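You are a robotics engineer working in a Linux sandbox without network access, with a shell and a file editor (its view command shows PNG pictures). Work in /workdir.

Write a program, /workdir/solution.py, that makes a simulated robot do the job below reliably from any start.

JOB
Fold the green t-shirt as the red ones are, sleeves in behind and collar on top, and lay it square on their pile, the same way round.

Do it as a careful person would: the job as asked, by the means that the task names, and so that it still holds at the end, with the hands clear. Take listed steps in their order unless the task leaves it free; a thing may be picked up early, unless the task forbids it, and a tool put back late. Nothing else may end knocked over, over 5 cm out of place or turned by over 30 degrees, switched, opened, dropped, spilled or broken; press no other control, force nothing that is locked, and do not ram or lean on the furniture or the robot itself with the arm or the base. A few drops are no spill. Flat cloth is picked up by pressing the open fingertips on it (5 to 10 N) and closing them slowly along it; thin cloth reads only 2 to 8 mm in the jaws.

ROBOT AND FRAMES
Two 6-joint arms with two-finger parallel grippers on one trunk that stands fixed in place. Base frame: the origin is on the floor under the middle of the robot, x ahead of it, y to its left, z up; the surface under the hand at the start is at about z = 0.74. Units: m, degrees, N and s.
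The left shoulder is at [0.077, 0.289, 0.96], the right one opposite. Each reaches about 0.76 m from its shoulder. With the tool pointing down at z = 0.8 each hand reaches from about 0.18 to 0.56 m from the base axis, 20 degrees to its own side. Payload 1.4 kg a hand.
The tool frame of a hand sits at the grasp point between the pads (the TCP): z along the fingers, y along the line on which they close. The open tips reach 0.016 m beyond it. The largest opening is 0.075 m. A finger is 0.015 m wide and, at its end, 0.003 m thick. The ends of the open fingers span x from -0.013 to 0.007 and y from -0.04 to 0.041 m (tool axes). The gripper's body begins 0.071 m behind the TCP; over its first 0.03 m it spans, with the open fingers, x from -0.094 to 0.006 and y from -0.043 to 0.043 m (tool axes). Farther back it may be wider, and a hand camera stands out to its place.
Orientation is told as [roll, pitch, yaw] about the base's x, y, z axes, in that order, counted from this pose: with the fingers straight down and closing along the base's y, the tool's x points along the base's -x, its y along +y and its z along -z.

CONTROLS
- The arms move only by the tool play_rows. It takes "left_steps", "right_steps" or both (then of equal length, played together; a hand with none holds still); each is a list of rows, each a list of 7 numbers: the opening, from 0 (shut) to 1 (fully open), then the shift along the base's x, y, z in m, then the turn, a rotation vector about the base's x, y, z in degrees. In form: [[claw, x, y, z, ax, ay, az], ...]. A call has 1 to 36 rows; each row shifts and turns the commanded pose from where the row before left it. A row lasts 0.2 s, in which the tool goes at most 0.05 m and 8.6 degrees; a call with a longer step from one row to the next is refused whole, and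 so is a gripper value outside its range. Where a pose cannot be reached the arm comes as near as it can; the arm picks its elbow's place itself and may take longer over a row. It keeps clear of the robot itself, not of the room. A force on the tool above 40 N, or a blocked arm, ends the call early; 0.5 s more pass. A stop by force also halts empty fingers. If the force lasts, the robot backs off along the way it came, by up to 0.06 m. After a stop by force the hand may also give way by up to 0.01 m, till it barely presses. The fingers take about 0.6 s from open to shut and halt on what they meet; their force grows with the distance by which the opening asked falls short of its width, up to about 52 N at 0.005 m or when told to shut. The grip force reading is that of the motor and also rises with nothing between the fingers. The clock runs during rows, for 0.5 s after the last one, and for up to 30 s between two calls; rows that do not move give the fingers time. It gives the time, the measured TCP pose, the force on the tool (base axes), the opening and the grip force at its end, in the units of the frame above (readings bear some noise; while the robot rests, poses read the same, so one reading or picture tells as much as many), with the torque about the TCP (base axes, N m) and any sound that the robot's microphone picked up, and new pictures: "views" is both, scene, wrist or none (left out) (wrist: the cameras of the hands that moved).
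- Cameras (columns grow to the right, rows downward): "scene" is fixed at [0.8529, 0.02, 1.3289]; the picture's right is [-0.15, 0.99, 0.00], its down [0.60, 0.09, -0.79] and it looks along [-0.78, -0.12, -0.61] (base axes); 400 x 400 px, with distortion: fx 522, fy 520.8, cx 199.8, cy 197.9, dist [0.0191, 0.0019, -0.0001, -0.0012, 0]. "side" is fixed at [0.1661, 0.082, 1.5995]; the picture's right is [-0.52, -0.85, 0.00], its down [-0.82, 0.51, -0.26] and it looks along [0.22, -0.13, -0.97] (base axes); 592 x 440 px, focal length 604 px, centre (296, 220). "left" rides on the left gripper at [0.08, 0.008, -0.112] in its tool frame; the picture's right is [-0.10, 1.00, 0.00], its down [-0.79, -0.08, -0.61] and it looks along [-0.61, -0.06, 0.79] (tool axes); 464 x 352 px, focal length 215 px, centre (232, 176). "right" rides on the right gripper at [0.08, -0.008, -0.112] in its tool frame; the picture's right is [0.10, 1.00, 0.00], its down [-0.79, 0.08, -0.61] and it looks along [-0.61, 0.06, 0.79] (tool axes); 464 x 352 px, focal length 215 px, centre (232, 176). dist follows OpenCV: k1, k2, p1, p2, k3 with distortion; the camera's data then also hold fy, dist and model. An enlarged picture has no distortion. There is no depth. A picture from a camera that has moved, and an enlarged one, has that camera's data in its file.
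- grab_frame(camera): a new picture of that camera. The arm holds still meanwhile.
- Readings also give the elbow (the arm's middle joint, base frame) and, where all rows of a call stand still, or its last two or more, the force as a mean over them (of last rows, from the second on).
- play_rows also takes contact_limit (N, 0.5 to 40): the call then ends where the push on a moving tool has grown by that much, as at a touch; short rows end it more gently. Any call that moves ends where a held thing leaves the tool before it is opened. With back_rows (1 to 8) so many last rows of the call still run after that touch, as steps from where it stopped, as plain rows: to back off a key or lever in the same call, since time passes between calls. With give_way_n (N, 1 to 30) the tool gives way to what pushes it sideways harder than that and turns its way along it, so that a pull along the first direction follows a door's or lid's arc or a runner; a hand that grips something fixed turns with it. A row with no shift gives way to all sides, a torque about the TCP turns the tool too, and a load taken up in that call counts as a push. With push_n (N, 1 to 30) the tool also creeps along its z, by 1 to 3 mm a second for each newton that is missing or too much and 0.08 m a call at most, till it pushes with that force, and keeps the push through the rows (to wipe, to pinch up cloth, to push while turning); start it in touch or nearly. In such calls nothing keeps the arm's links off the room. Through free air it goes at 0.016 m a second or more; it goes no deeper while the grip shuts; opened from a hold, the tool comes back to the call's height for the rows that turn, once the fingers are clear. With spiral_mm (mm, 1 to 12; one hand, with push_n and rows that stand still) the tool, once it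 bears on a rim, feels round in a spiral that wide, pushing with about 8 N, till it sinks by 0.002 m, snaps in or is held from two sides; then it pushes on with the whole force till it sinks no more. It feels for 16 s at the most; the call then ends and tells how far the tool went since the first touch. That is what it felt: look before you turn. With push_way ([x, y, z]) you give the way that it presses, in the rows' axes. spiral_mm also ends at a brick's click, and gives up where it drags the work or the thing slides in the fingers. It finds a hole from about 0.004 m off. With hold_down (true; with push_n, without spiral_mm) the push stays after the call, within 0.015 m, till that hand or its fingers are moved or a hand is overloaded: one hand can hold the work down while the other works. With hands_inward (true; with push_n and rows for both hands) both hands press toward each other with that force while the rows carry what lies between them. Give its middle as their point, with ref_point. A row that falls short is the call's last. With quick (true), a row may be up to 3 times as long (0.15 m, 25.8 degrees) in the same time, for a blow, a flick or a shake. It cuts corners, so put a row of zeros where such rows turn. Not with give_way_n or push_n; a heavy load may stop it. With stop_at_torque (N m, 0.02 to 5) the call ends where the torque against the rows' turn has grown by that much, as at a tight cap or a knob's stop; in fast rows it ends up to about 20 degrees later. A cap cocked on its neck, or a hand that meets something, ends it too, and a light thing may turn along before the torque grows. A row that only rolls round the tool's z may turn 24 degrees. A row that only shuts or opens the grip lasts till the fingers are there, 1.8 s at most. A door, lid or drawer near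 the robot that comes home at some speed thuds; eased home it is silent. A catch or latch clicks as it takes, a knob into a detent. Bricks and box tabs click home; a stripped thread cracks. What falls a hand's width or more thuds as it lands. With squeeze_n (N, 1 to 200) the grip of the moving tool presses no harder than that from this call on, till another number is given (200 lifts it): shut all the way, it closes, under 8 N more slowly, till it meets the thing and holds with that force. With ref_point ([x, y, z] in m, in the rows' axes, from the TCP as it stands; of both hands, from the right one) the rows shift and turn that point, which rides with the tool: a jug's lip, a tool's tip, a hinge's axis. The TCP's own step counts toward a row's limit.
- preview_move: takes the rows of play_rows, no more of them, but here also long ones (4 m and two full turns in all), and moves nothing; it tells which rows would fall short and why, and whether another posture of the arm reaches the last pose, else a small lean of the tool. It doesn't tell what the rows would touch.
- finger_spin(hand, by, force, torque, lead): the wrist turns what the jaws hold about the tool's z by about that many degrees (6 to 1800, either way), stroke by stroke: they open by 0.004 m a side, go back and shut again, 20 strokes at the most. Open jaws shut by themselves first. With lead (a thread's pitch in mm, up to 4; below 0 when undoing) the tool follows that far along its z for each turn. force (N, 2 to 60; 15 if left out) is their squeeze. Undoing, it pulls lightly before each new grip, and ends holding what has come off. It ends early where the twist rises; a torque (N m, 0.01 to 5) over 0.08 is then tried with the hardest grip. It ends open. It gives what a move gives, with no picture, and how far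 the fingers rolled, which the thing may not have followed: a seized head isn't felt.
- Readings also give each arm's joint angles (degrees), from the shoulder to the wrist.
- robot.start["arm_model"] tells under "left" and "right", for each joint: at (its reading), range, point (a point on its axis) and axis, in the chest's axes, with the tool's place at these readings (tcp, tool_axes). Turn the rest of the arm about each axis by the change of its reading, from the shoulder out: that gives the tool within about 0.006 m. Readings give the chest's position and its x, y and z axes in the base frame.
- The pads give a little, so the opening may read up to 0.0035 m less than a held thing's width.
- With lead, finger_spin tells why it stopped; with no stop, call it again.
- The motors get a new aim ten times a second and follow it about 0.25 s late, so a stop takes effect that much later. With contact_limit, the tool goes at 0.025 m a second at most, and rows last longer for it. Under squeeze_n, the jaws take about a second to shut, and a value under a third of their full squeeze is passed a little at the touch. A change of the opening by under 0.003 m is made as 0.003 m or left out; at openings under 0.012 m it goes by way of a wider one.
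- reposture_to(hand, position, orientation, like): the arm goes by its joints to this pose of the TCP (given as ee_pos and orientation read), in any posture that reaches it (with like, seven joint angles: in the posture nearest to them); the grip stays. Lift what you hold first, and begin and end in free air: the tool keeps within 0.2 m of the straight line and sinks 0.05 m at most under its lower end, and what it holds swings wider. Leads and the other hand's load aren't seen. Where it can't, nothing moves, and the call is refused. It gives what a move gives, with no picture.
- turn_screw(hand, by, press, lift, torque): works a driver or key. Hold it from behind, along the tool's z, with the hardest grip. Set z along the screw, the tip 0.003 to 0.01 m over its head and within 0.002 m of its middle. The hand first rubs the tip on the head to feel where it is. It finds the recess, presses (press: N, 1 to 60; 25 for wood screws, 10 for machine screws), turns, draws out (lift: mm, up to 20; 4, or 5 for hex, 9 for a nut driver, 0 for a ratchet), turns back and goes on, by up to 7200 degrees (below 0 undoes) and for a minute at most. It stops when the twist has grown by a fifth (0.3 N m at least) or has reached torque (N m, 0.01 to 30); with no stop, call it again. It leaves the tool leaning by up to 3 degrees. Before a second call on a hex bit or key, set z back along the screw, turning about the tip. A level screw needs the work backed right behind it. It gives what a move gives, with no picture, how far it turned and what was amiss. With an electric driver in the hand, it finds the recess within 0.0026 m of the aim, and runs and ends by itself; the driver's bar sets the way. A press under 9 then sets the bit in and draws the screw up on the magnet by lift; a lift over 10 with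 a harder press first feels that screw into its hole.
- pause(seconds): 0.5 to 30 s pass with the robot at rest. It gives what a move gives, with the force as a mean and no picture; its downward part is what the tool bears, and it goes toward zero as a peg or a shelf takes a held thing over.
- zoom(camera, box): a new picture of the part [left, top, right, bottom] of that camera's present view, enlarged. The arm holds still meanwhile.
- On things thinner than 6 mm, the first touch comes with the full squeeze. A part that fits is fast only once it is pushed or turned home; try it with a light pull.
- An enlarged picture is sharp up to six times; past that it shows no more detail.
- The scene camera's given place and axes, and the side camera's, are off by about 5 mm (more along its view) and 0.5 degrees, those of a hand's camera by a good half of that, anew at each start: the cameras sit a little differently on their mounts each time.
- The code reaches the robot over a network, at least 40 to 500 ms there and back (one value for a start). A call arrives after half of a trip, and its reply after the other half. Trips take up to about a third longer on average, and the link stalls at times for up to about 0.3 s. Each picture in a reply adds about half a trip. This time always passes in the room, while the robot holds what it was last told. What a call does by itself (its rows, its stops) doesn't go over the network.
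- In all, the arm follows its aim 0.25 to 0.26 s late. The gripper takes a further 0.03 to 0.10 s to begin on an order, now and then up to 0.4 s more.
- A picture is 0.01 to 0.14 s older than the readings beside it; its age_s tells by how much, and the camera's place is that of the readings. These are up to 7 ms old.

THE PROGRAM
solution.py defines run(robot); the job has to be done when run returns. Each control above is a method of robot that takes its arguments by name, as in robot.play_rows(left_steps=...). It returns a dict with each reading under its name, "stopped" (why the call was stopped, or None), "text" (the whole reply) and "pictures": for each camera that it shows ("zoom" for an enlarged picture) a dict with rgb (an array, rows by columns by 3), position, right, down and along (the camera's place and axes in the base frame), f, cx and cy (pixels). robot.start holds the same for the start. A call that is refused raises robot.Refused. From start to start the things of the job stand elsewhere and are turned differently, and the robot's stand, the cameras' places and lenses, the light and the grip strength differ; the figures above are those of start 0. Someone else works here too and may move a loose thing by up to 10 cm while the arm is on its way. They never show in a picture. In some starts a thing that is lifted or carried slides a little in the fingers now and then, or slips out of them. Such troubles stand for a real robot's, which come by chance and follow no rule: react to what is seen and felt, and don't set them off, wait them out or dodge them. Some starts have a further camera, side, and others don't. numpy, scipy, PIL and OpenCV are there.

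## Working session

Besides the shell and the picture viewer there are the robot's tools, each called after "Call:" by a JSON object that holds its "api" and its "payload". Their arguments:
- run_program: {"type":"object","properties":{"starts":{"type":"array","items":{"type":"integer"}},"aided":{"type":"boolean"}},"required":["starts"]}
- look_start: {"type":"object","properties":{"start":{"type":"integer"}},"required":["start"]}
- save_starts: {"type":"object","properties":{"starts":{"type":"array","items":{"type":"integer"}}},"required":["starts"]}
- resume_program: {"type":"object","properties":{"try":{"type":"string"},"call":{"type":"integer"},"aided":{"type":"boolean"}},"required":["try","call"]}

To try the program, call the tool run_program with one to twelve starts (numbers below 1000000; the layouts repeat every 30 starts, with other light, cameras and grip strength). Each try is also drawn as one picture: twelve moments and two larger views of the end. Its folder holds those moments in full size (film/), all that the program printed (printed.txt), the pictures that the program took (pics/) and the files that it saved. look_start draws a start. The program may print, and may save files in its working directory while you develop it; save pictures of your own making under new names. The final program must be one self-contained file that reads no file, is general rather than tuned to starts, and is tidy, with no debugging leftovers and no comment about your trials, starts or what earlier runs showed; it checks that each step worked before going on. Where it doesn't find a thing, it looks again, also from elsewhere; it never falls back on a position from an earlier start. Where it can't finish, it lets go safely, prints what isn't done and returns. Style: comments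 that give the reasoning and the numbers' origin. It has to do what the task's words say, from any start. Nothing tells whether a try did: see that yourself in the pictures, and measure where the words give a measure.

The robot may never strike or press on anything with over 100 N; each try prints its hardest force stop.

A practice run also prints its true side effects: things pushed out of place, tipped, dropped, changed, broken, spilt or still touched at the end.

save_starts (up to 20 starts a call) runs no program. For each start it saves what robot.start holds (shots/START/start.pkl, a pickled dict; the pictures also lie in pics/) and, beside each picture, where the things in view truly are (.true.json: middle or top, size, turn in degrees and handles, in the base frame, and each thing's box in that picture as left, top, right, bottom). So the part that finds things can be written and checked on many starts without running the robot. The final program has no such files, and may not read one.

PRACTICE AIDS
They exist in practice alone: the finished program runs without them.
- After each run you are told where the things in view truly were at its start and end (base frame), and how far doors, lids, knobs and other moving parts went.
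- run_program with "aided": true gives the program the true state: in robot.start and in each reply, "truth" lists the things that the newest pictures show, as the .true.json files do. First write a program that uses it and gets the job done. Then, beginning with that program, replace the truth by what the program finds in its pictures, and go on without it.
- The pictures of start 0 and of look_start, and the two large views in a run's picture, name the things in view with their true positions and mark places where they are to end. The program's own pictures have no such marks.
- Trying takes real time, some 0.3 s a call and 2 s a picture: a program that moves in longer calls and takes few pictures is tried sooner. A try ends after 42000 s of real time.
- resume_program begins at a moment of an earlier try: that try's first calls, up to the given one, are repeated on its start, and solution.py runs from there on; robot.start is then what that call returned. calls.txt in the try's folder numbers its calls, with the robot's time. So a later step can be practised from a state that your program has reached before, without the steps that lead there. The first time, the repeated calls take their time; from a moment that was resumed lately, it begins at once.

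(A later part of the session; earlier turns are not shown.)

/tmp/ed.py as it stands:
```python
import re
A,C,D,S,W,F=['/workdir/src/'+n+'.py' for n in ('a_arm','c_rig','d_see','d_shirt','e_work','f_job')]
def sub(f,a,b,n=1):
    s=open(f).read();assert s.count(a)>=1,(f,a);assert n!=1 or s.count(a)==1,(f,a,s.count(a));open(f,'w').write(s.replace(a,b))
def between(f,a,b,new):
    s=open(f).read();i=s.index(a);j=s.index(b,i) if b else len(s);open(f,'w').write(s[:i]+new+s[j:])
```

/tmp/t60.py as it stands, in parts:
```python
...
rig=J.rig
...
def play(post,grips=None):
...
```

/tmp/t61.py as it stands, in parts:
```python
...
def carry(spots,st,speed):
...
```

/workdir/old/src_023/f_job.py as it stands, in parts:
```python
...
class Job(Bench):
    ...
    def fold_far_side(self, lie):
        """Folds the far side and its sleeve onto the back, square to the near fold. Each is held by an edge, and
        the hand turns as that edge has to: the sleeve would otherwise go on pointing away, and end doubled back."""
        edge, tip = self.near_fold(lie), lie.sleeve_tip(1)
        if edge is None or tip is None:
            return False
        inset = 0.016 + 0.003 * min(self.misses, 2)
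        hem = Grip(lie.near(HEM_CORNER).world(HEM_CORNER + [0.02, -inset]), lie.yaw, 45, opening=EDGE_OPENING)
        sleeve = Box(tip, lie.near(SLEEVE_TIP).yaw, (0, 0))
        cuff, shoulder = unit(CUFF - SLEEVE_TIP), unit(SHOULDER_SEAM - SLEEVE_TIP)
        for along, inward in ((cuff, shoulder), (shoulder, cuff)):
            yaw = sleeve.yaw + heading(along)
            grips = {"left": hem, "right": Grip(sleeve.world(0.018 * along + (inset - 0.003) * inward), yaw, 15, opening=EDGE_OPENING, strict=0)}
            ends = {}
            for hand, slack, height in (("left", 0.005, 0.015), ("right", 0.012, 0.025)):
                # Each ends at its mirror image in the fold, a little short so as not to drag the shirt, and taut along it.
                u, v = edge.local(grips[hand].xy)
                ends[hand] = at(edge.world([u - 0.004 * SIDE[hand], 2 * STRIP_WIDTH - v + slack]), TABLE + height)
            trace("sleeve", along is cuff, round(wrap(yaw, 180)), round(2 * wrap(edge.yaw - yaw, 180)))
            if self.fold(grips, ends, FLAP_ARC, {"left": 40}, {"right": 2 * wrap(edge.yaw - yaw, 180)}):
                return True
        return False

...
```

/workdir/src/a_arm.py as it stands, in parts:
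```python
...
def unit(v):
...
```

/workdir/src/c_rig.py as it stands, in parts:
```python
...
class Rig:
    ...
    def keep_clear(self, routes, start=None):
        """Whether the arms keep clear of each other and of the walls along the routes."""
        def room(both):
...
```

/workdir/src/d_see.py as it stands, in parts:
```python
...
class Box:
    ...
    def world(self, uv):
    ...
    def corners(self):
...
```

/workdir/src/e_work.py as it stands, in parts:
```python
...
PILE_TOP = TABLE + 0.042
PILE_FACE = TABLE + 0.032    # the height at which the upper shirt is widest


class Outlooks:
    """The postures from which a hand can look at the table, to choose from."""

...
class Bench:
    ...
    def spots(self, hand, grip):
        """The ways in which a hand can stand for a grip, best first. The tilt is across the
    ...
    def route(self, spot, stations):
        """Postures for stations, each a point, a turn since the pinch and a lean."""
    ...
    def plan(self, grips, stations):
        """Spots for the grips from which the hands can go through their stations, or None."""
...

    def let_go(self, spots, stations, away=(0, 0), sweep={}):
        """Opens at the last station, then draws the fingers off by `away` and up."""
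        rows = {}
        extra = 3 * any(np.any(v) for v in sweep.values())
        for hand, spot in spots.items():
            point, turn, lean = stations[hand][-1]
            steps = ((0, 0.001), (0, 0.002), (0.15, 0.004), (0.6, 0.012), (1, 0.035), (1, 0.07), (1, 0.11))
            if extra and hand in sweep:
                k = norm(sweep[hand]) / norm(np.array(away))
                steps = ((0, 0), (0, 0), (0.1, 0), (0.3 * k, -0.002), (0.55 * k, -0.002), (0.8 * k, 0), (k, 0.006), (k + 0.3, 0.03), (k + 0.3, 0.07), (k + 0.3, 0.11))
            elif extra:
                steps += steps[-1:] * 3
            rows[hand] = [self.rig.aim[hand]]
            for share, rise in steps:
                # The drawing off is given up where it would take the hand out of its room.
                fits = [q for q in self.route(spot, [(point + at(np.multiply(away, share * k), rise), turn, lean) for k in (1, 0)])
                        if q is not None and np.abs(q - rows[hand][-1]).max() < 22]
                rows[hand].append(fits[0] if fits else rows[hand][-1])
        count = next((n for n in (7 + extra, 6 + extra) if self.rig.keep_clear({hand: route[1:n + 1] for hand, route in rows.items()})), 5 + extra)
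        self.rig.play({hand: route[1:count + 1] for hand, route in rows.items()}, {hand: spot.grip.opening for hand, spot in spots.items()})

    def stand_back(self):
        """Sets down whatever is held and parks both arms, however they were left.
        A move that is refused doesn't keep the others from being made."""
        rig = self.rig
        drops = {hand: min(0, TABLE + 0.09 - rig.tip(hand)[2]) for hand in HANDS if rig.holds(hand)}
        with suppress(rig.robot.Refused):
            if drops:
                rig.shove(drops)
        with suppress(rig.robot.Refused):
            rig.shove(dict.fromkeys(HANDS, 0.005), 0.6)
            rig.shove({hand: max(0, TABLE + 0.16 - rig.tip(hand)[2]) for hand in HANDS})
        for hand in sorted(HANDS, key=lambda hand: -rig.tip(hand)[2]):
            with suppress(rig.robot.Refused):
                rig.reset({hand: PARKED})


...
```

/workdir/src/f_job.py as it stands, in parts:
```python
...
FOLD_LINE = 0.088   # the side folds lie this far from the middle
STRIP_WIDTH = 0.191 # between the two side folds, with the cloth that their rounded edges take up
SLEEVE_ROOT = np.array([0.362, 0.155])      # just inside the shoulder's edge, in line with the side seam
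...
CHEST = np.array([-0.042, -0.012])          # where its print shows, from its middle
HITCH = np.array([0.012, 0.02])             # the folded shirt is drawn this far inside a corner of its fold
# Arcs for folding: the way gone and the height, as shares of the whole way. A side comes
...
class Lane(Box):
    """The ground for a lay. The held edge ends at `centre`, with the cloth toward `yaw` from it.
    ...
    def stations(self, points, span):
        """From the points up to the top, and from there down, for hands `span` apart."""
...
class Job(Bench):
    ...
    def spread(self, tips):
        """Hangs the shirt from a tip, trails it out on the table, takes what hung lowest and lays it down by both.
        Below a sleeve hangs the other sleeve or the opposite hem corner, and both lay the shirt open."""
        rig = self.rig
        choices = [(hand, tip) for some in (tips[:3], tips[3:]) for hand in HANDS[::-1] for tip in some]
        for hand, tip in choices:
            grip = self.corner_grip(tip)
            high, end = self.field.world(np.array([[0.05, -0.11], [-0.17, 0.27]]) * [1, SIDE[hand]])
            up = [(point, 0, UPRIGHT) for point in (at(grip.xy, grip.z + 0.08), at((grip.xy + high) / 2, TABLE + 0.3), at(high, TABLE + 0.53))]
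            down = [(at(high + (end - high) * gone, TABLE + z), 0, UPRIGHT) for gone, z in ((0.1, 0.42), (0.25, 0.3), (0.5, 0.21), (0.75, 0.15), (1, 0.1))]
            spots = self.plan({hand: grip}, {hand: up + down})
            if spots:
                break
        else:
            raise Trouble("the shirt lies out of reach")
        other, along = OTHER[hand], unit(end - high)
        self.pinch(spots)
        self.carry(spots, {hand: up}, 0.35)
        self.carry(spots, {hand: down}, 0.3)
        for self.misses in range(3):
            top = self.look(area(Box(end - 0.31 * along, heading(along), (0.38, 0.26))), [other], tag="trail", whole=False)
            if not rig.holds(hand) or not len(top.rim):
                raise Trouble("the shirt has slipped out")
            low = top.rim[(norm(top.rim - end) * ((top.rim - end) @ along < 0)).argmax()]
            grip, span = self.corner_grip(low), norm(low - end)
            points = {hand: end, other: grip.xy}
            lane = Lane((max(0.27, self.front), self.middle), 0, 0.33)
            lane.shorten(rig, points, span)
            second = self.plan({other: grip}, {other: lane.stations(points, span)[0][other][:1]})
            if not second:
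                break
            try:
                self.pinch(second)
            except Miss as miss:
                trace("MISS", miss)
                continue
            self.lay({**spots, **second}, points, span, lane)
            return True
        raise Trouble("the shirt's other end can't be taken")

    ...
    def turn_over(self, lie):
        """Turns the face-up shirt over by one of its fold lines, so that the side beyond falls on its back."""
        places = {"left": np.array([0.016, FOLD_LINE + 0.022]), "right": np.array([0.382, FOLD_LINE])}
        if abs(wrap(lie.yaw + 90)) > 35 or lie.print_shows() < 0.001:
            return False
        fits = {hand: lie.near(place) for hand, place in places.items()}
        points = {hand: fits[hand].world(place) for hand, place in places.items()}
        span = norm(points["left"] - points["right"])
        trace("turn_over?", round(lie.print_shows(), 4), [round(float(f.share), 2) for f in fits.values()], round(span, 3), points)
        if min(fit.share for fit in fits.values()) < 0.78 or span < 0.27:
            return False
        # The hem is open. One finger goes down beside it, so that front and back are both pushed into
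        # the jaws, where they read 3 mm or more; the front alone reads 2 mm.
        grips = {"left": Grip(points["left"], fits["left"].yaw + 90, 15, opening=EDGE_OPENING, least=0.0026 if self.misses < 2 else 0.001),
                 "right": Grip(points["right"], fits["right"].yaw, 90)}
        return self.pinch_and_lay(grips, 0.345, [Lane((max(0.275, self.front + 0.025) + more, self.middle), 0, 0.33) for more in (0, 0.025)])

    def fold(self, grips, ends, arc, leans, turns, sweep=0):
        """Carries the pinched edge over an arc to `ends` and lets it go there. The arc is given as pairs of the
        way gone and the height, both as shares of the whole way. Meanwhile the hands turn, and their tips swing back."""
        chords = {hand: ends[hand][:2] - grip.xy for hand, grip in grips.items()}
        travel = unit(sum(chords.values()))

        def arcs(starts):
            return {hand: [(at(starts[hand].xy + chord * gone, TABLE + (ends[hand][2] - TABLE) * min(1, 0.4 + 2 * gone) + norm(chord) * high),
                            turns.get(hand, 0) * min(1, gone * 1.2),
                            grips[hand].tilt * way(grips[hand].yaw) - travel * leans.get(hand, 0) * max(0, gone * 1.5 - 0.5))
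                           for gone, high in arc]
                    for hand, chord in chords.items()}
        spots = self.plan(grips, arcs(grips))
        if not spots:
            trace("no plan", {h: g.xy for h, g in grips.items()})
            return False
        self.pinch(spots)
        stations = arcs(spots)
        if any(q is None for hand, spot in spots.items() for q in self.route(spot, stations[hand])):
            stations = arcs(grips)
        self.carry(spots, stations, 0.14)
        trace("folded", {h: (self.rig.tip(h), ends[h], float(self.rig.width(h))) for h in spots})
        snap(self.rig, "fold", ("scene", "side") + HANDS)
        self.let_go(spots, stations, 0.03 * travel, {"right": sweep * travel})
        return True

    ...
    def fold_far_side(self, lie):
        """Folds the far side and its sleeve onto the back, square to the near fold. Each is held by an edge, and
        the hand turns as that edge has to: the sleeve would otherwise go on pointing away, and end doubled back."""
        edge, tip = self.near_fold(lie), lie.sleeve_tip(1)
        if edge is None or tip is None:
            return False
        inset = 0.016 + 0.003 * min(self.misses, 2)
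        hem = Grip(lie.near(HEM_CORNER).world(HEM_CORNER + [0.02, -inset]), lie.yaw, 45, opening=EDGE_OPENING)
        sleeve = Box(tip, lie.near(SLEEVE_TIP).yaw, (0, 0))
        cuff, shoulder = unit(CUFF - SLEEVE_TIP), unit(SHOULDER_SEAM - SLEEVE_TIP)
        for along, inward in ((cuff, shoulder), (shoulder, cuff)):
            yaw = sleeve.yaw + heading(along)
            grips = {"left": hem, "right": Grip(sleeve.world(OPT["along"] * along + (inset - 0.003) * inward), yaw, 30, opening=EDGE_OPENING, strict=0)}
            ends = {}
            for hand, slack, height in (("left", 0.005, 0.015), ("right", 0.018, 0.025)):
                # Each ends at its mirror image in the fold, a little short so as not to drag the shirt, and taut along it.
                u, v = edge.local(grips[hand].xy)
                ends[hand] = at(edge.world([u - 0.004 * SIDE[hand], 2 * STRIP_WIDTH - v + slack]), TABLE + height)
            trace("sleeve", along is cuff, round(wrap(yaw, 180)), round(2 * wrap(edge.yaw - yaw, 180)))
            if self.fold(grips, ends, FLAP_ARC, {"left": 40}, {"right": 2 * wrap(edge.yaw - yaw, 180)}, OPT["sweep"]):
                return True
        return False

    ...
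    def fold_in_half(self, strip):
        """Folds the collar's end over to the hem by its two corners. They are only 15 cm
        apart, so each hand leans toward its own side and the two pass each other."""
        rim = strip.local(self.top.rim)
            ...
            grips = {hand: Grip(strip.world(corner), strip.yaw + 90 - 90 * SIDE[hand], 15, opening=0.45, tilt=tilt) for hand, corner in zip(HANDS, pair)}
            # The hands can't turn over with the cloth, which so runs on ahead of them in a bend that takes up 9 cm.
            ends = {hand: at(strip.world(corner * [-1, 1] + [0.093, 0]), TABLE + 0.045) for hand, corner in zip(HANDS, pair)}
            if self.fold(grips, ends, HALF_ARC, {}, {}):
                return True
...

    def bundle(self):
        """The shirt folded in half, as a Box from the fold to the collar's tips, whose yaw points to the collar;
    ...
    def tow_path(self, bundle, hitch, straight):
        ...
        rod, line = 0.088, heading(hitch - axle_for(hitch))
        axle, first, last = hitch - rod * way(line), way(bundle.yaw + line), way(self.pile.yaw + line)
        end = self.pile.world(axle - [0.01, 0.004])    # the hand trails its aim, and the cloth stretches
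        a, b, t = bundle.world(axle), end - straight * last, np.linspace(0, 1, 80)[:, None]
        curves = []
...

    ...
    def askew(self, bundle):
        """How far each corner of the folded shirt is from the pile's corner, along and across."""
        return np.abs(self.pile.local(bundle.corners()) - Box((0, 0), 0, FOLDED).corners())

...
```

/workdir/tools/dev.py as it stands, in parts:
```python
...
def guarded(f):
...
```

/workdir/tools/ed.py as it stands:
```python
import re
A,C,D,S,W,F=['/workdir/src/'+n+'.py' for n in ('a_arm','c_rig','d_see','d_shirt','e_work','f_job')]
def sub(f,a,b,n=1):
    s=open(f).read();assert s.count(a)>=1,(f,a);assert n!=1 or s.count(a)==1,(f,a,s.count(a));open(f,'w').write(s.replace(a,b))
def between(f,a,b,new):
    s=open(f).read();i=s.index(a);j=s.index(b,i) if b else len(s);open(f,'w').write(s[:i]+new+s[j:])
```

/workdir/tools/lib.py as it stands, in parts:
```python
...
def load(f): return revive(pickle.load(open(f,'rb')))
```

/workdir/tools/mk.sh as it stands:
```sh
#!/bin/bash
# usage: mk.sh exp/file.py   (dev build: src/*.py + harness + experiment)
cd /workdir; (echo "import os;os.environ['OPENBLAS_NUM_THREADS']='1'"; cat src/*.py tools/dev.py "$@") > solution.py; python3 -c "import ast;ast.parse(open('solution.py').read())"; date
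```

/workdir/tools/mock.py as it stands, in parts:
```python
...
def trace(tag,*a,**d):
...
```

View /workdir/v/a.png

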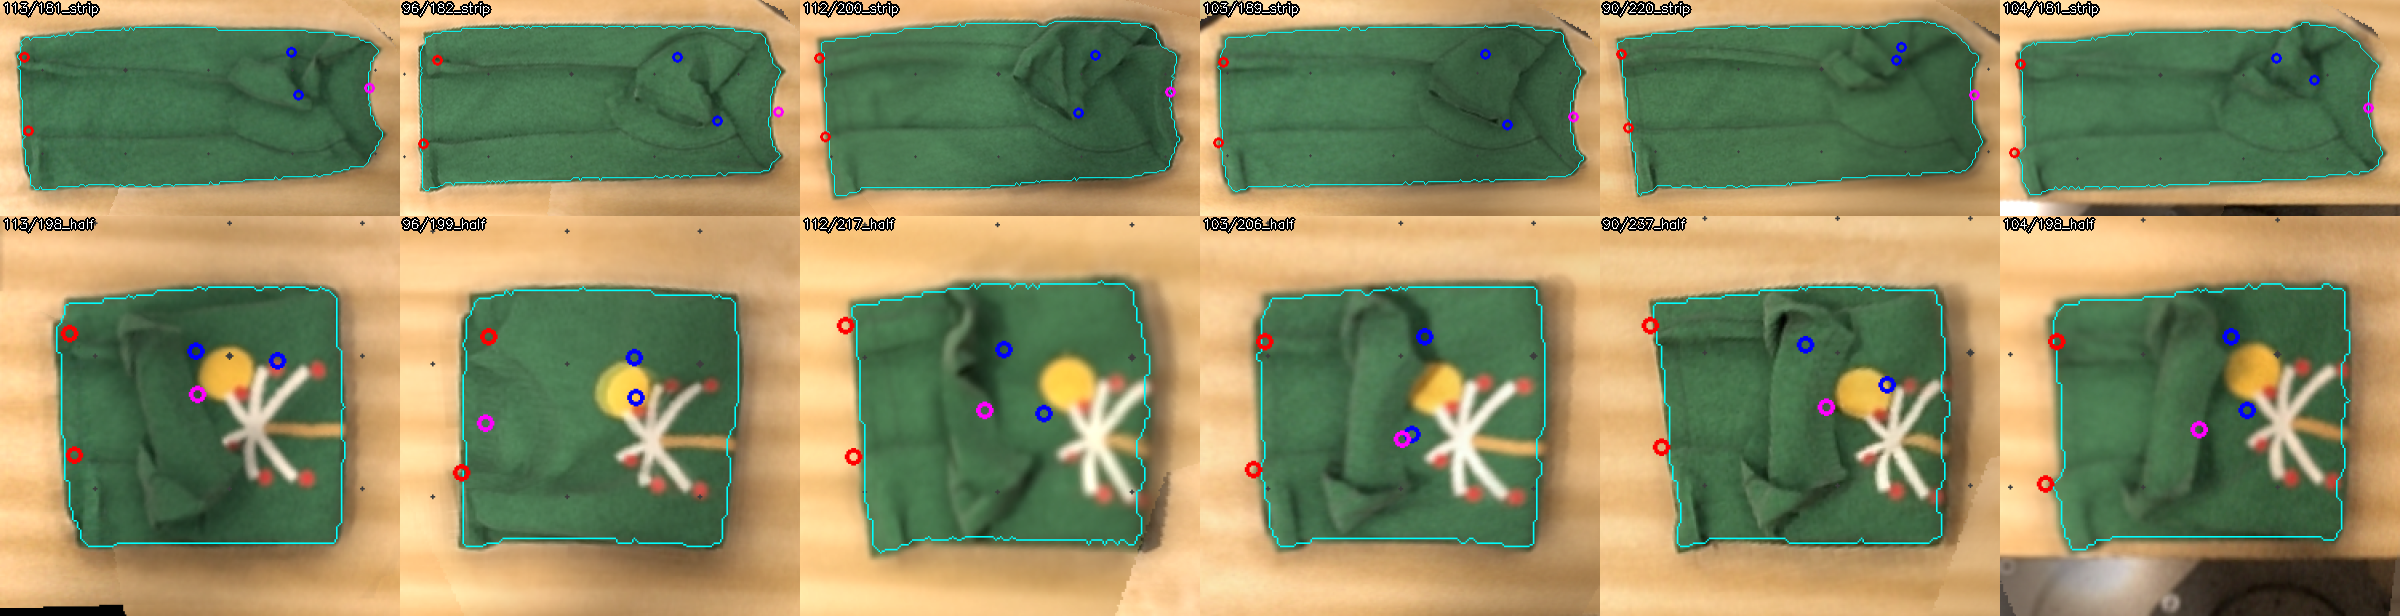

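```bash
cd /workdir; cat > /tmp/t65.py <<'E'
import pickle,glob,re,sys,numpy as np,math
np.set_printoptions(precision=1,suppress=True,linewidth=200)
rows=[]
for d0 in sorted(glob.glob(f'/workdir/runs/{sys.argv[1]}_start*')):
    fs=sorted(glob.glob(d0+'/tr_*_after_pile.pkl'))
    if not fs: continue
    t=pickle.load(open(fs[0],'rb'))['truth']
    m=re.search(r'R top \[([-\d.]+), ([-\d.]+)\] ([-\d.]+)',open(d0+'/log.txt').read());c=np.array([float(m[1]),float(m[2])]);yaw=float(m[3])+90
    a=math.radians(yaw);R=np.array([[math.cos(a),-math.sin(a)],[math.sin(a),math.cos(a)]])
    L=lambda p:(np.asarray(p)[...,:2]-c)@R*100
    k=L(t['corners']);k=k[np.lexsort((k[:,1]>0,k[:,0]>0))]
    print(d0.split('start')[1],'redyaw',yaw,'corners',k.ravel(),'hem',L(t['own_corners'][:2]).ravel(),'neck',L(t['neck']),t['top_z'],{k:v for k,v in t.items() if k not in('corners','own_corners','neck','top_z','box','name')} if not rows else '')
    if 'start92' not in d0: rows.append(k.ravel())
print(np.mean(rows,0))
E
python3 /tmp/t65.py 024; grep -h -A12 '"name": "folded red' start0/pics/*.true.json shots/0/pics/*side.true.json 2>/dev/null | tr -d '\n ' | cut -c1-700
```

```text
101 redyaw 1.0 corners [-11.3  -8.5  -9.7  10.7  10.8  -8.1  10.3  10.5] hem [10.   2.8 10.2 -4.5] neck [8.4 0.9] 0.814 {'centre': [0.345, -0.575, 0.791], 'lies_open': 0.29}
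103 redyaw 1.0 corners [-12.2  -8.8 -10.2  10.8   9.8  -8.8  10.4  10.5] hem [11.   3.6  9.6 -5.3] neck [7.6 0.2] 0.811 
104 redyaw 1.0 corners [-11.   -9.  -11.1  10.3  10.8  -7.8  10.6  11.4] hem [11.4  6.2 10.  -3.4] neck [6.5 0.3] 0.815 
109 redyaw 1.0 corners [-11.8  -8.9 -10.7  10.   10.1  -8.1   9.9  10.5] hem [10.5  4.1  9.5 -4.3] neck [ 6.6 -1.4] 0.818 
112 redyaw 1.0 corners [-11.7  -8.3 -11.4  11.2  10.8  -7.8  10.1  11.7] hem [10.   4.5 10.2 -6.3] neck [ 6.3 -0. ] 0.813 
113 redyaw 1.0 corners [-11.1  -8.6 -11.5  10.5  10.2  -6.7   8.6  11.2] hem [ 8.3  4.6  8.7 -3.9] neck [ 6.8 -0.4] 0.819 
117 redyaw 1.0 corners [-11.6  -8.7 -11.3  10.6   9.6  -8.    9.9  10.7] hem [10.6  4.9  9.2 -3.5] neck [ 5.1 -0.2] 0.822 
90 redyaw 1.0 corners [-11.8  -9.1 -12.6  10.   10.3  -7.4   7.7  12.2] hem [ 8.9  4.8  9.5 -4.6] neck [5.8 0.3] 0.822 
92 redyaw 1.0 corners [-12.3  -9.5 -10.1  11.9  10.4 -10.9  12.8  14.4] hem [12.7 13.7 10.7 -9.2] neck [5.8 0.1] 0.811 
96 redyaw 1.0 corners [-10.9  -7.7 -10.   11.   10.   -7.4  11.4  11.1] hem [11.6  6.2  9.3 -2.9] neck [8.1 1.5] 0.814 
97 redyaw 1.0 corners [-11.3  -8.2 -10.8  10.2  11.3  -5.9   9.1  12.1] hem [10.3  5.2 10.1 -2.1] neck [ 6.4 -0. ] 0.821 
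[-11.5  -8.6 -10.9  10.5  10.3  -7.6   9.8  11.2]
{"time_s":0.0,"things":[{"name":"greent-shirt","centre":[0.445,0.033,0.767],"corners":[[0.327,0.019,0.742],[0.502,-0.09,0.758],[0.547,0.026,0.746],[0.416,0.17,0.742]],"top_z":0.816,"own_corners":[[0.434,0.119,0.742],[0.435,0.077,0.742],[0.497,-0.016,0.741],[0.393,0.094,0.751]],"lies_open":0.24,"neck":[0.438,0.127,0.743],"box":[179,121,287,264]},{"name":"foldedredt-shirt","centre":[0.41,-0.431,0.771],"size":[0.189,0.229,0.021],"yaw":-89.0,"tilt":0,"foot_top_z":[0.761,0.782],"box":[437,46,583,138]},{"name":"foldedredt-shirt","centre":[0.42,-0.427,0.75],"size":[0.189,0.229,0.021],"yaw":-91.0,"tilt":0,"foot_top_z":[0.738,0.762],"box":[463,107,497,142]}]}
```

```bash
cd /workdir; python3 - <<'E'
exec(open('/workdir/tools/ed.py').read())
between(W,'    def let_go(self','    def stand_back(','''    def let_go(self, spots, stations, away, stroking=()):
        """Opens at the last station, then draws the fingers off by `away` and up.
        Hands that are `stroking` first go on low, which draws the cloth flat."""
        ways = {hand: STROKE if hand in stroking else LIFT_OFF for hand in spots}
        rows, most = {}, max(map(len, ways.values()))
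        for hand, spot in spots.items():
            point, turn, lean = stations[hand][-1]
            rows[hand] = [self.rig.aim[hand]]
            for share, rise in (ways[hand] + ways[hand][-1:] * most)[:most]:
                # The drawing off is given up where it would take the hand out of its room.
                fits = [q for q in self.route(spot, [(point + at(away * share * k, rise), turn, lean) for k in (1, 0)])
                        if q is not None and np.abs(q - rows[hand][-1]).max() < 22]
                rows[hand].append(fits[0] if fits else rows[hand][-1])
        count = next((n for n in (most, most - 1) if self.rig.keep_clear({hand: route[1:n + 1] for hand, route in rows.items()})), most - 2)
        self.rig.play({hand: route[1:count + 1] for hand, route in rows.items()}, {hand: spot.grip.opening for hand, spot in spots.items()})

''')
sub(W,'''PILE_FACE = TABLE + 0.032    # the height at which the upper shirt is widest
''','''PILE_FACE = TABLE + 0.032    # the height at which the upper shirt is widest
# Ways to leave the cloth, row by row: the share of the drawing off, and the rise. The jaws open in the first two.
LIFT_OFF = [(0, 0.001), (0, 0.002), (0.15, 0.004), (0.6, 0.012), (1, 0.035), (1, 0.07), (1, 0.11)]
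STROKE = [(0, 0), (0, 0), (0.1, 0), (0.55, -0.002), (1, -0.002), (1.45, 0), (1.85, 0.006), (2.15, 0.03), (2.15, 0.07), (2.15, 0.11)]
''')
sub(F,'leans, turns, sweep=0):','leans, turns, stroking=()):')
sub(F,'0.03 * travel, {"right": sweep * travel})','0.03 * travel, stroking)')
sub(F,'OPT["along"] * along','0.018 * along')
sub(F,', OPT["sweep"]):',', ["right"]):')
sub(F,'STRIP_WIDTH = 0.191 #','STRIP_WIDTH = 0.189 #')
sub(F,'"right": np.array([0.382, FOLD_LINE])}','"right": np.array([0.382, FOLD_LINE + 0.005])}')
sub(F,'''takes up 9 cm.
            ends = {hand: at(strip.world(corner * [-1, 1] + [0.093, 0])''','''takes up 9 cm.
            # Towing will shift the upper half by some 6 mm to the far side.
            ends = {hand: at(strip.world(corner * [-1, 1] + [0.093, -0.006])''')
sub(F,'''HITCH = np''','''SEAT = np.array([0.004, -0.003])            # where its middle shows on the pile, whose Box lacks the collars' fine tips
HITCH = np''')
sub(F,'Box((0, 0), 0, FOLDED).corners()','Box(SEAT, 0, FOLDED).corners()')
sub(F,'''        axle, first, last = hitch - rod * way(line), way(bundle.yaw + line), way(self.pile.yaw + line)
        end = self.pile.world(axle - [0.01, 0.004])    # the hand trails its aim, and the cloth stretches
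''','''        # The hand trails its aim and the cloth stretches, so that the aim lies a little beyond the pile's place and turn.
        goal = Box(self.pile.world(SEAT - [0.008, 0.013]), self.pile.yaw - 2.5, FOLDED)
        axle, first, last = hitch - rod * way(line), way(bundle.yaw + line), way(goal.yaw + line)
        end = goal.world(axle)
''')
between(F,'            up = [(point, 0, UPRIGHT) for point in (at(grip.xy, grip.z + 0.08)','            spots = self.plan({hand: grip}, {hand: up + down})','''            up = [at(grip.xy, grip.z + 0.08), at((grip.xy + high) / 2, TABLE + 0.3), at(high, TABLE + 0.53)]
            down = [at(high + (end - high) * gone, TABLE + z) for gone, z in ((0.1, 0.42), (0.25, 0.3), (0.5, 0.21), (0.75, 0.15), (1, 0.1))]
            # High up the tips have to point outward. They swing out early, so that the elbow needn't straighten and brake.
            up, down = ([(p, 0, 150 * max(0, p[2] - TABLE - 0.12) * unit((p - SHOULDER[hand])[:2])) for p in points] for points in (up, down))
''')
sub(F,'self.carry(spots, {hand: up}, 0.35)\n        self.carry(spots, {hand: down}, 0.3)','self.carry(spots, {hand: up}, 0.27)\n        self.carry(spots, {hand: down}, 0.27)')
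sub(F,'lane = Lane((max(0.27, self.front), self.middle), 0, 0.33)','lane = Lane((max(0.27, self.front + 0.025), self.middle), 0, 0.33)')
sub(F,'''            trace("MISS", miss)
            continue
        except (Trouble''','''            trace("MISS", miss)
            troubles = [miss]
            if job.misses == 9:
                break
        except (Trouble''')
E
cat > exp/e17.py <<'E'
def overdue(job):
    last=job.history[-1] if job.history else ''
    return time.time()-_T0>(6600 if last in ('over','strip','half') else 4800) and last not in ('pile','nudge') or time.time()-_T0>7200
run=guarded(run)
E
tools/mk.sh exp/e17.py; python3 /tmp/t60.py; cat tools/mock.py
```

```text
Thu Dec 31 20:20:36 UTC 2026
right [ 0.371 -0.148] 71.79335052941713 0
[ 30.  35.  99.  48.  90. -44.] [ 0.377 -0.15   0.807] row 0.053 0.0 N/Nm [2.6 3.8 5.7 4.  0.1 2.6]
[ 31.  32.  93.  54.  90. -43.] [ 0.388 -0.137  0.85 ] row 0.047 2.5 N/Nm [2.5 3.9 6.1 4.  0.  2.5]
[ 33.  32.  84.  58.  90. -41.] [ 0.412 -0.11   0.887] row 0.052 5.3 N/Nm [2.4 4.  6.8 4.2 0.2 2.4]
[ 34.  33.  74.  62.  90. -40.] [ 0.43  -0.084  0.928] row 0.052 5.5 N/Nm [2.3 4.4 7.7 4.6 0.5 2.3]
[ 36.  33.  64.  66.  91. -38.] [ 0.441 -0.059  0.972] row 0.052 5.6 N/Nm [2.3 4.9 9.1 5.1 0.7 2.2]
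[ 38.  33.  54.  70.  91. -36.] [ 0.445 -0.039  1.019] row 0.052 5.8 N/Nm [ 2.3  5.9 11.2  6.1  0.9  2.1]
[ 39.  33.  48.  69.  91. -35.] [ 0.455 -0.015  1.058] row 0.046 8.3 N/Nm [ 2.3  6.8 13.2  7.1  1.2  2. ]
[ 40.  32.  48.  58.  91. -34.] [0.48  0.017 1.087] row 0.05 11.8 N/Nm [ 2.3  6.8 13.3  7.1  1.5  1.7]
[ 41.  31.  47.  47.  91. -34.] [0.498 0.044 1.123] row 0.05 11.5 N/Nm [ 2.3  6.8 13.4  7.1  1.8  1.3]
[ 42.  30.  47.  37.  92. -33.] [0.511 0.068 1.165] row 0.05 11.2 N/Nm [ 2.2  6.9 13.4  7.2  2.   0.9]
[ 43.  30.  47.  27.  92. -33.] [0.518 0.086 1.211] row 0.05 11.0 N/Nm [ 2.2  6.9 13.5  7.2  2.2  0.5]
[ 44.  29.  47.  17.  92. -32.] [0.518 0.099 1.26 ] row 0.05 10.8 N/Nm [ 2.3  6.9 13.6  7.2  2.3  0.1]

[ 43.  29.  48.  28.  92. -32.] [0.512 0.085 1.212] row 0.05 11.5 N/Nm [ 2.3  6.8 13.3  7.1  2.2  0.6]
[ 43.  29.  48.  39.  92. -32.] [0.498 0.066 1.167] row 0.05 11.5 N/Nm [ 2.3  6.7 13.   7.   2.1  1. ]
[ 42.  31.  48.  49.  92. -33.] [0.489 0.047 1.122] row 0.05 11.0 N/Nm [ 2.3  6.7 13.2  7.1  1.8  1.4]
[ 41.  33.  47.  58.  91. -34.] [0.477 0.025 1.078] row 0.05 11.4 N/Nm [ 2.2  6.9 13.6  7.2  1.5  1.7]
[ 40.  35.  48.  66.  91. -34.] [ 0.46  -0.002  1.039] row 0.05 11.1 N/Nm [ 2.2  6.7 13.   7.   1.1  1.9]
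[ 38.  32.  59.  67.  91. -36.] [ 0.443 -0.036  1.005] row 0.051 8.1 N/Nm [ 2.3  5.3 10.1  5.6  0.9  2.1]
[ 36.  29.  69.  67.  91. -38.] [ 0.421 -0.071  0.974] row 0.051 7.7 N/Nm [2.4 4.6 8.3 4.8 0.6 2.3]
[ 33.  25.  81.  65.  90. -40.] [ 0.401 -0.11   0.947] row 0.052 5.7 N/Nm [2.5 4.1 7.  4.3 0.4 2.5]
[ 30.  20.  93.  61.  90. -44.] [ 0.378 -0.15   0.921] row 0.052 4.0 N/Nm [2.7 3.9 6.1 4.  0.2 2.7]
[ 27.  16. 105.  57.  90. -47.] [ 0.353 -0.19   0.898] row 0.052 3.4 N/Nm [3.  3.8 5.4 4.  0.1 3. ]
[ 21.  12. 116.  53.  90. -53.] [ 0.332 -0.233  0.875] row 0.053 2.1 N/Nm [3.3 3.9 5.  4.1 0.  3.3]
[ 15.   8. 126.  48.  90. -58.] [ 0.303 -0.271  0.853] row 0.053 2.1 N/Nm [3.7 4.1 4.7 4.3 0.1 3.7]

# kinematic stand-in for the robot: catches crashes, refused rows and unreachable poses. usage: mock.py room_id
import sys,os,shutil
src=open('/workdir/solution.py').read()
os.makedirs('/tmp/mock',exist_ok=True);shutil.rmtree('/tmp/mock');os.makedirs('/tmp/mock');os.chdir('/tmp/mock')
exec(compile(src,'/workdir/solution.py','exec'))
Calibration.SAG=0;Calibration.fit=lambda s,v:([s.place(x) for x in v],1000)[1]
LAY={'0':((0.41,-0.431),0,(0.44,0.03)),'2':((0.51,-0.73),0,(0.47,-0.3)),'9':((0.36,-0.48),0,(0.33,-0.03)),'27':((0.46,-0.73),0,(0.48,-0.35)),
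 '10':((0.126,-0.595),-45,(0.39,-0.32)),'16':((0.725,-0.08),45,(0.45,0.225)),'25':((0.80,-0.15),45,(0.54,0.12)),'20':((0.731,0.41),90,(0.32,0.36))}
class Mock:
    class Refused(Exception): pass
    def __init__(s,lay):
        c,yaw,heap=LAY[lay];s.pile=Box(c,yaw,(0.229,0.189));s.table=Box(s.pile.world([0.185,0.35]),yaw,(0.8,1.12))
        s.g=Grid((0.5,0),1.2,0.003);s.shape=np.array([[.1,0],[.05,.09],[-.04,.11],[-.12,.02],[-.08,-.07],[.04,-.12]])+heap
        s.cmd={h:forward(h,np.array([30,15,85,78,90,30.])) for h in HANDS};s.w={h:0.075 for h in HANDS};s.t=0;s.span=0.5;s.hold={h:0 for h in HANDS};s.paint();s.start=s.reply(HANDS)
    def paint(s):
        im=np.zeros(s.g.shape+(3,),np.uint8)+np.uint8([120,118,115]);im[s.g.fill(s.table.corners())>0]=(200,160,105)
        im[s.g.fill(s.pile.corners())>0]=(150,55,55);im[s.g.fill(Box(s.pile.world([-.04,0]),s.pile.yaw,(.09,.03)).corners())>0]=(220,220,215)
        im[s.g.fill(s.shape)>0]=(60,92,60)
        if getattr(s,'print_',None) is not None: im[s.g.fill(s.print_)>0]=(220,220,215)
        s.im=im
    def actual(s,h):
        p,R=s.cmd[h];low=(p+R@TIP)[2]-0.01*math.hypot(R[0,2],R[1,2])
        if all(s.hold.values()):
            d=s.cmd[OTHER[h]][0]-p;over=norm(d)-s.span
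            if over>0 and inverse(h,p+unit(d)*over/2,R) is not None: p=p+unit(d)*over/2
        return p+[0,0,max(0,TABLE-low)],R
    def pic(s,h):
        p,R=s.actual(h);k=SIDE[h]
        along=unit(R@[-0.61,-0.06*k,0.79]);right=unit(R@[-0.1*k,1,0]);right=unit(right-along*(right@along));down=np.cross(along,right)
        C=p+R@[0.08,0.008*k,-0.112];K=np.array([[215,0,231.5],[0,215,175.5],[0,0,1]]);x,y=s.g.corner-C[:2]
        A=np.array([[0,-s.g.step,x],[-s.g.step,0,y],[0,0,TABLE-C[2]]])
        rgb=cv2.warpPerspective(s.im,K@np.array([right,down,along])@A,(464,352))
        return dict(rgb=rgb,position=C,right=right,down=down,along=along,f=215,cx=232,cy=176)
    def reply(s,cams=()):
        r=dict(time=s.t,stopped=None,text='',pictures={h:s.pic(h) for h in cams})
        for h in HANDS:
            p,R=s.actual(h);q=inverse(h,p,R)
            r[h+'_ee_pos']=p;r[h+'_joint angles']=np.insert(q,2,0);r[h+'_gripper_width']=s.w[h];r[h+'_ft_force']=[0,0,0]
        return r
    def grab_frame(s,camera): return dict(pictures=s.reply([camera])['pictures'])
    def reposture_to(s,hand,position,orientation,like):
        s.cmd[hand]=(np.array(position),Rotation.from_euler('xyz',orientation,degrees=True).as_matrix()@DOWN);s.t+=2;return s.reply()
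    def preview_move(s,**kw): return dict(text='fine')
    def pause(s,seconds): s.t+=seconds;return s.reply()
    def play_rows(s,views='none',quick=False,**kw):
        st={h:np.array(kw[h+'_steps']) for h in HANDS if h+'_steps' in kw};n={len(v) for v in st.values()};assert len(n)==1;n=n.pop();assert 1<=n<=36
        for i in range(n):
            for h,v in st.items():
                r=v[i];m=3 if quick else 1;assert 0<=r[0]<=1 and norm(r[1:4])<=0.05*m and norm(r[4:])<=8.6*m,r
                p,R=s.cmd[h];s.cmd[h]=(p+r[1:4],Rotation.from_rotvec(r[4:],degrees=True).as_matrix()@R)
                q=inverse(h,*s.cmd[h])
                if q is None or (q<LOW-.01).any() or (q>HIGH+.01).any(): print('!! out of range',h,i,q,s.cmd[h][0])
                if r[0]>0.05: s.w[h]=r[0]*0.075;s.hold[h]=0
                elif s.w[h]>0.004: s.hold[h]=s.cmd[h][0][2]<0.84;s.w[h]=0.003*s.hold[h];s.span=max(0.3,norm(s.cmd['left'][0]-s.cmd['right'][0])+0.05)
                c,rad=body(h,inverse(h,*s.actual(h)))
                if (c[3:,2]-rad[3:]).min()<TABLE-0.005: print('!! low',h,(c[:,2]-rad).round(3))
            g=gap({h:inverse(h,*s.actual(h)) for h in HANDS})
            if g<0.01: (a,ra),(b,rb)=(body(h,inverse(h,*s.actual(h))) for h in HANDS);G=norm(a[:,None]-b)-ra[:,None]-rb;print('!! arms near',round(g,3),_N[0],i,np.unravel_index(G.argmin(),G.shape))
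        s.t+=n*0.2+0.6
        return s.reply(list(st) if views!='none' else ())
M=Mock(sys.argv[1])
variant=lambda r:int(os.environ.get('V',0))
_tr=trace
def trace(tag,*a,**d):
    _tr(tag,*a)
    if tag=='pinched': mock_hook(M,a,d);M.paint()
def mock_hook(M,a,d):
    import inspect
    fr={f.function:f.frame for f in inspect.stack()};J=fr['pinch'].f_locals['self'];y=J.middle;M.print_=None
    def up(b): M.shape=b.world(FLAT);M.print_=Box(b.world(PRINT),0,(.05,.05)).corners()
    def bund(b): M.shape=b.corners();M.print_=Box(b.world([-.04,-.012]),0,(.06,.06)).corners()
    if 'spread' in fr:
        M.n=getattr(M,'n',0)+1
        if M.n%2: M.shape=np.array([[.5,0.08],[.46,.12],[.3,-.2],[.44,-.05]])+[0,y]
        else: b=Box((max(.27,J.front)+.28,y),176,(0,0));M.shape=b.world(np.c_[FLAT[:,0].clip(None,.3),FLAT[:,1]])
    elif 'lay_by_side' in fr: up(Box((J.side_lanes()[0].centre[0]+.175,y+0.18),-87,(0,0)))
    elif 'lay_by_hem' in fr: lane=J.hem_lanes()[0];up(Box(lane.world([-.012,0]),lane.yaw+float(os.environ.get('T',5)),(0,0)))
    elif 'turn_over' in fr: M.b=b=Box((max(0.362,M.table.corners()[:,0].min()+.11),y+0.2),-90,(0,0));M.shape=b.world(np.c_[FLAT[:,0],FLAT[:,1].clip(-0.088)])
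    elif 'fold_far_side' in fr: M.shape=M.b.world(np.c_[FLAT[:,0],FLAT[:,1].clip(-0.088,0.09)])
    elif 'fold_in_half' in fr: bund(Box(M.b.world([0.11,0]),88,(0.22,0.18)))
    elif 'onto_pile' in fr: bund(Box(M.pile.world([0,0.02]),M.pile.yaw+9,(.22,.18)))
    elif 'nudge' in fr: bund(Box(M.pile.world([0,0.002]),M.pile.yaw+1,(.22,.18)))
try: run(M)
finally:
    if len(sys.argv)>2: print(open('log.txt').read())
    print('time',M.t,'calls',_N[0],'cpu',time.process_time())
```

```bash
cd /workdir; python3 - <<'E'
exec(open('/workdir/tools/ed.py').read())
sub(F,'150 * max(0, p[2] - TABLE - 0.12) * unit','np.interp(p[2] - TABLE, [0.12, 0.3, 0.53], [0, 48, 92]) * unit')
E
tools/mk.sh exp/e17.py; python3 /tmp/t60.py | cut -c1-80; for l in 0 2 27; do python3 tools/mock.py $l 2>&1 | tail -3; grep -E "after_|TROUBLE|MISS|no plan|END|Error" /tmp/mock/log.txt | awk '{printf "%s %s;", $2,$3}' | cut -c1-500; echo; done
```

```text
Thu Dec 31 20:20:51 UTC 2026
right [ 0.371 -0.148] 71.79335052941713 0
[ 30.  36.  99.  47.  90. -44.] [ 0.377 -0.15   0.806] row 0.052 0.0 N/Nm [2.6 3
[ 31.  30.  97.  51.  90. -43.] [ 0.387 -0.138  0.848] row 0.045 4.8 N/Nm [2.6 3
[ 33.  25.  95.  47.  90. -41.] [ 0.409 -0.11   0.884] row 0.05 10.1 N/Nm [2.6 3
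[ 35.  21.  94.  43.  91. -40.] [ 0.425 -0.084  0.923] row 0.05 9.7 N/Nm [2.6 3.
[ 37.  17.  92.  39.  91. -38.] [ 0.436 -0.061  0.966] row 0.05 9.2 N/Nm [2.6 3.
[ 38.  13.  91.  36.  92. -37.] [ 0.441 -0.04   1.011] row 0.05 8.9 N/Nm [2.6 3.
[ 40.  11.  88.  32.  92. -35.] [ 0.451 -0.019  1.053] row 0.049 8.5 N/Nm [2.6 3
[ 40.  14.  82.  27.  92. -35.] [0.473 0.009 1.088] row 0.05 7.9 N/Nm [2.5 4.1 6
[ 41.  17.  76.  23.  92. -34.] [0.491 0.036 1.127] row 0.05 8.1 N/Nm [2.4 4.3 7
[ 42.  20.  69.  18.  92. -34.] [0.505 0.06  1.169] row 0.05 8.4 N/Nm [2.4 4.6 8
[ 43.  23.  62.  13.  92. -33.] [0.514 0.082 1.213] row 0.05 8.6 N/Nm [2.3 5.  9
[ 44.  26.  55.   8.  92. -32.] [0.519 0.1   1.259] row 0.05 8.9 N/Nm [ 2.3  5.7

[ 43.  23.  61.  15.  92. -33.] [0.511 0.085 1.21 ] row 0.051 9.7 N/Nm [2.3 5.1 
[ 43.  21.  67.  21.  92. -33.] [0.499 0.066 1.165] row 0.051 9.4 N/Nm [2.4 4.7 
[ 42.  20.  72.  26.  92. -33.] [0.488 0.046 1.119] row 0.051 9.1 N/Nm [2.4 4.5 
[ 41.  19.  76.  31.  92. -34.] [0.475 0.024 1.074] row 0.051 9.1 N/Nm [2.4 4.3 
[ 40.  19.  80.  37.  92. -35.] [ 0.459 -0.002  1.034] row 0.051 9.1 N/Nm [2.5 4
[ 38.  18.  85.  42.  92. -36.] [ 0.442 -0.036  1.   ] row 0.051 9.1 N/Nm [2.5 4
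[ 37.  17.  89.  48.  91. -38.] [ 0.42  -0.072  0.97 ] row 0.051 9.3 N/Nm [2.6 3
[ 34.  16.  94.  51.  91. -40.] [ 0.399 -0.11   0.944] row 0.051 8.0 N/Nm [2.7 3
[ 31.  15. 101.  53.  91. -43.] [ 0.377 -0.15   0.919] row 0.052 7.0 N/Nm [2.9 3
[ 27.  13. 109.  53.  90. -47.] [ 0.352 -0.19   0.897] row 0.052 6.2 N/Nm [3.1 3
[ 21.  11. 117.  51.  90. -53.] [ 0.332 -0.233  0.875] row 0.053 3.6 N/Nm [3.3 3
[ 15.   8. 126.  48.  90. -58.] [ 0.303 -0.271  0.853] row 0.053 3.7 N/Nm [3.7 4

Not done: the green shirt isn't of the pile's size.
time 711.6000000000004 calls 652 cpu 28.36293142
after_start 2;after_spread 2;after_hem 2;after_side 2;after_over 2;after_strip 2;after_half 2;after_pile ;after_nudge ;after_nudge ;after_nudge ;after_spread 2;after_hem 2;after_side 2;after_over 2;after_strip 2;after_half 2;after_pile ;after_nudge ;after_spread 2;after_hem 2;after_side 2;after_over 2;after_strip 2;after_half 2;after_pile ;after_nudge ;after_nudge ;after_nudge ;after_spread 2;after_hem 2;after_side 2;after_over 2;after_strip 2;after_half 2;after_pile ;after_nudge ;END isn't;

Not done: the green shirt isn't square on the pile.
time 592.4000000000008 calls 594 cpu 23.807740579
after_start 2;after_spread 2;after_hem 2;after_side 2;after_over 4;after_strip 2;after_half 2;after_pile ;after_nudge ;after_nudge ;after_nudge ;MISS the;after_nudge ;after_spread 2;after_hem 2;after_side 2;after_over 4;after_strip 2;after_half 2;after_pile ;after_nudge ;after_nudge ;after_nudge ;MISS the;after_nudge ;after_spread 2;after_hem 2;after_side 2;after_over 4;after_strip 2;after_half 2;after_pile ;after_nudge ;after_nudge ;after_nudge ;END isn't;

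Not done: the green shirt isn't of the pile's size.
time 670.8000000000004 calls 624 cpu 25.492293868
after_start 2;after_spread 2;after_hem 2;after_side 2;after_over 2;after_strip 2;after_half 2;after_pile ;after_nudge ;MISS the;after_nudge ;after_spread 2;after_hem 2;after_side 2;after_over 2;after_strip 2;after_half 2;after_pile ;after_nudge ;MISS the;after_nudge ;after_spread 2;after_hem 2;after_side 2;after_over 2;after_strip 2;after_half 2;after_pile ;after_nudge ;MISS the;after_nudge ;after_spread 2;after_hem 2;after_side 2;after_over 2;after_strip 2;after_half 2;after_pile ;after_nudge ;
```

```bash
cd /workdir; cp -r src old/src_026
```

```text
(no output)
```

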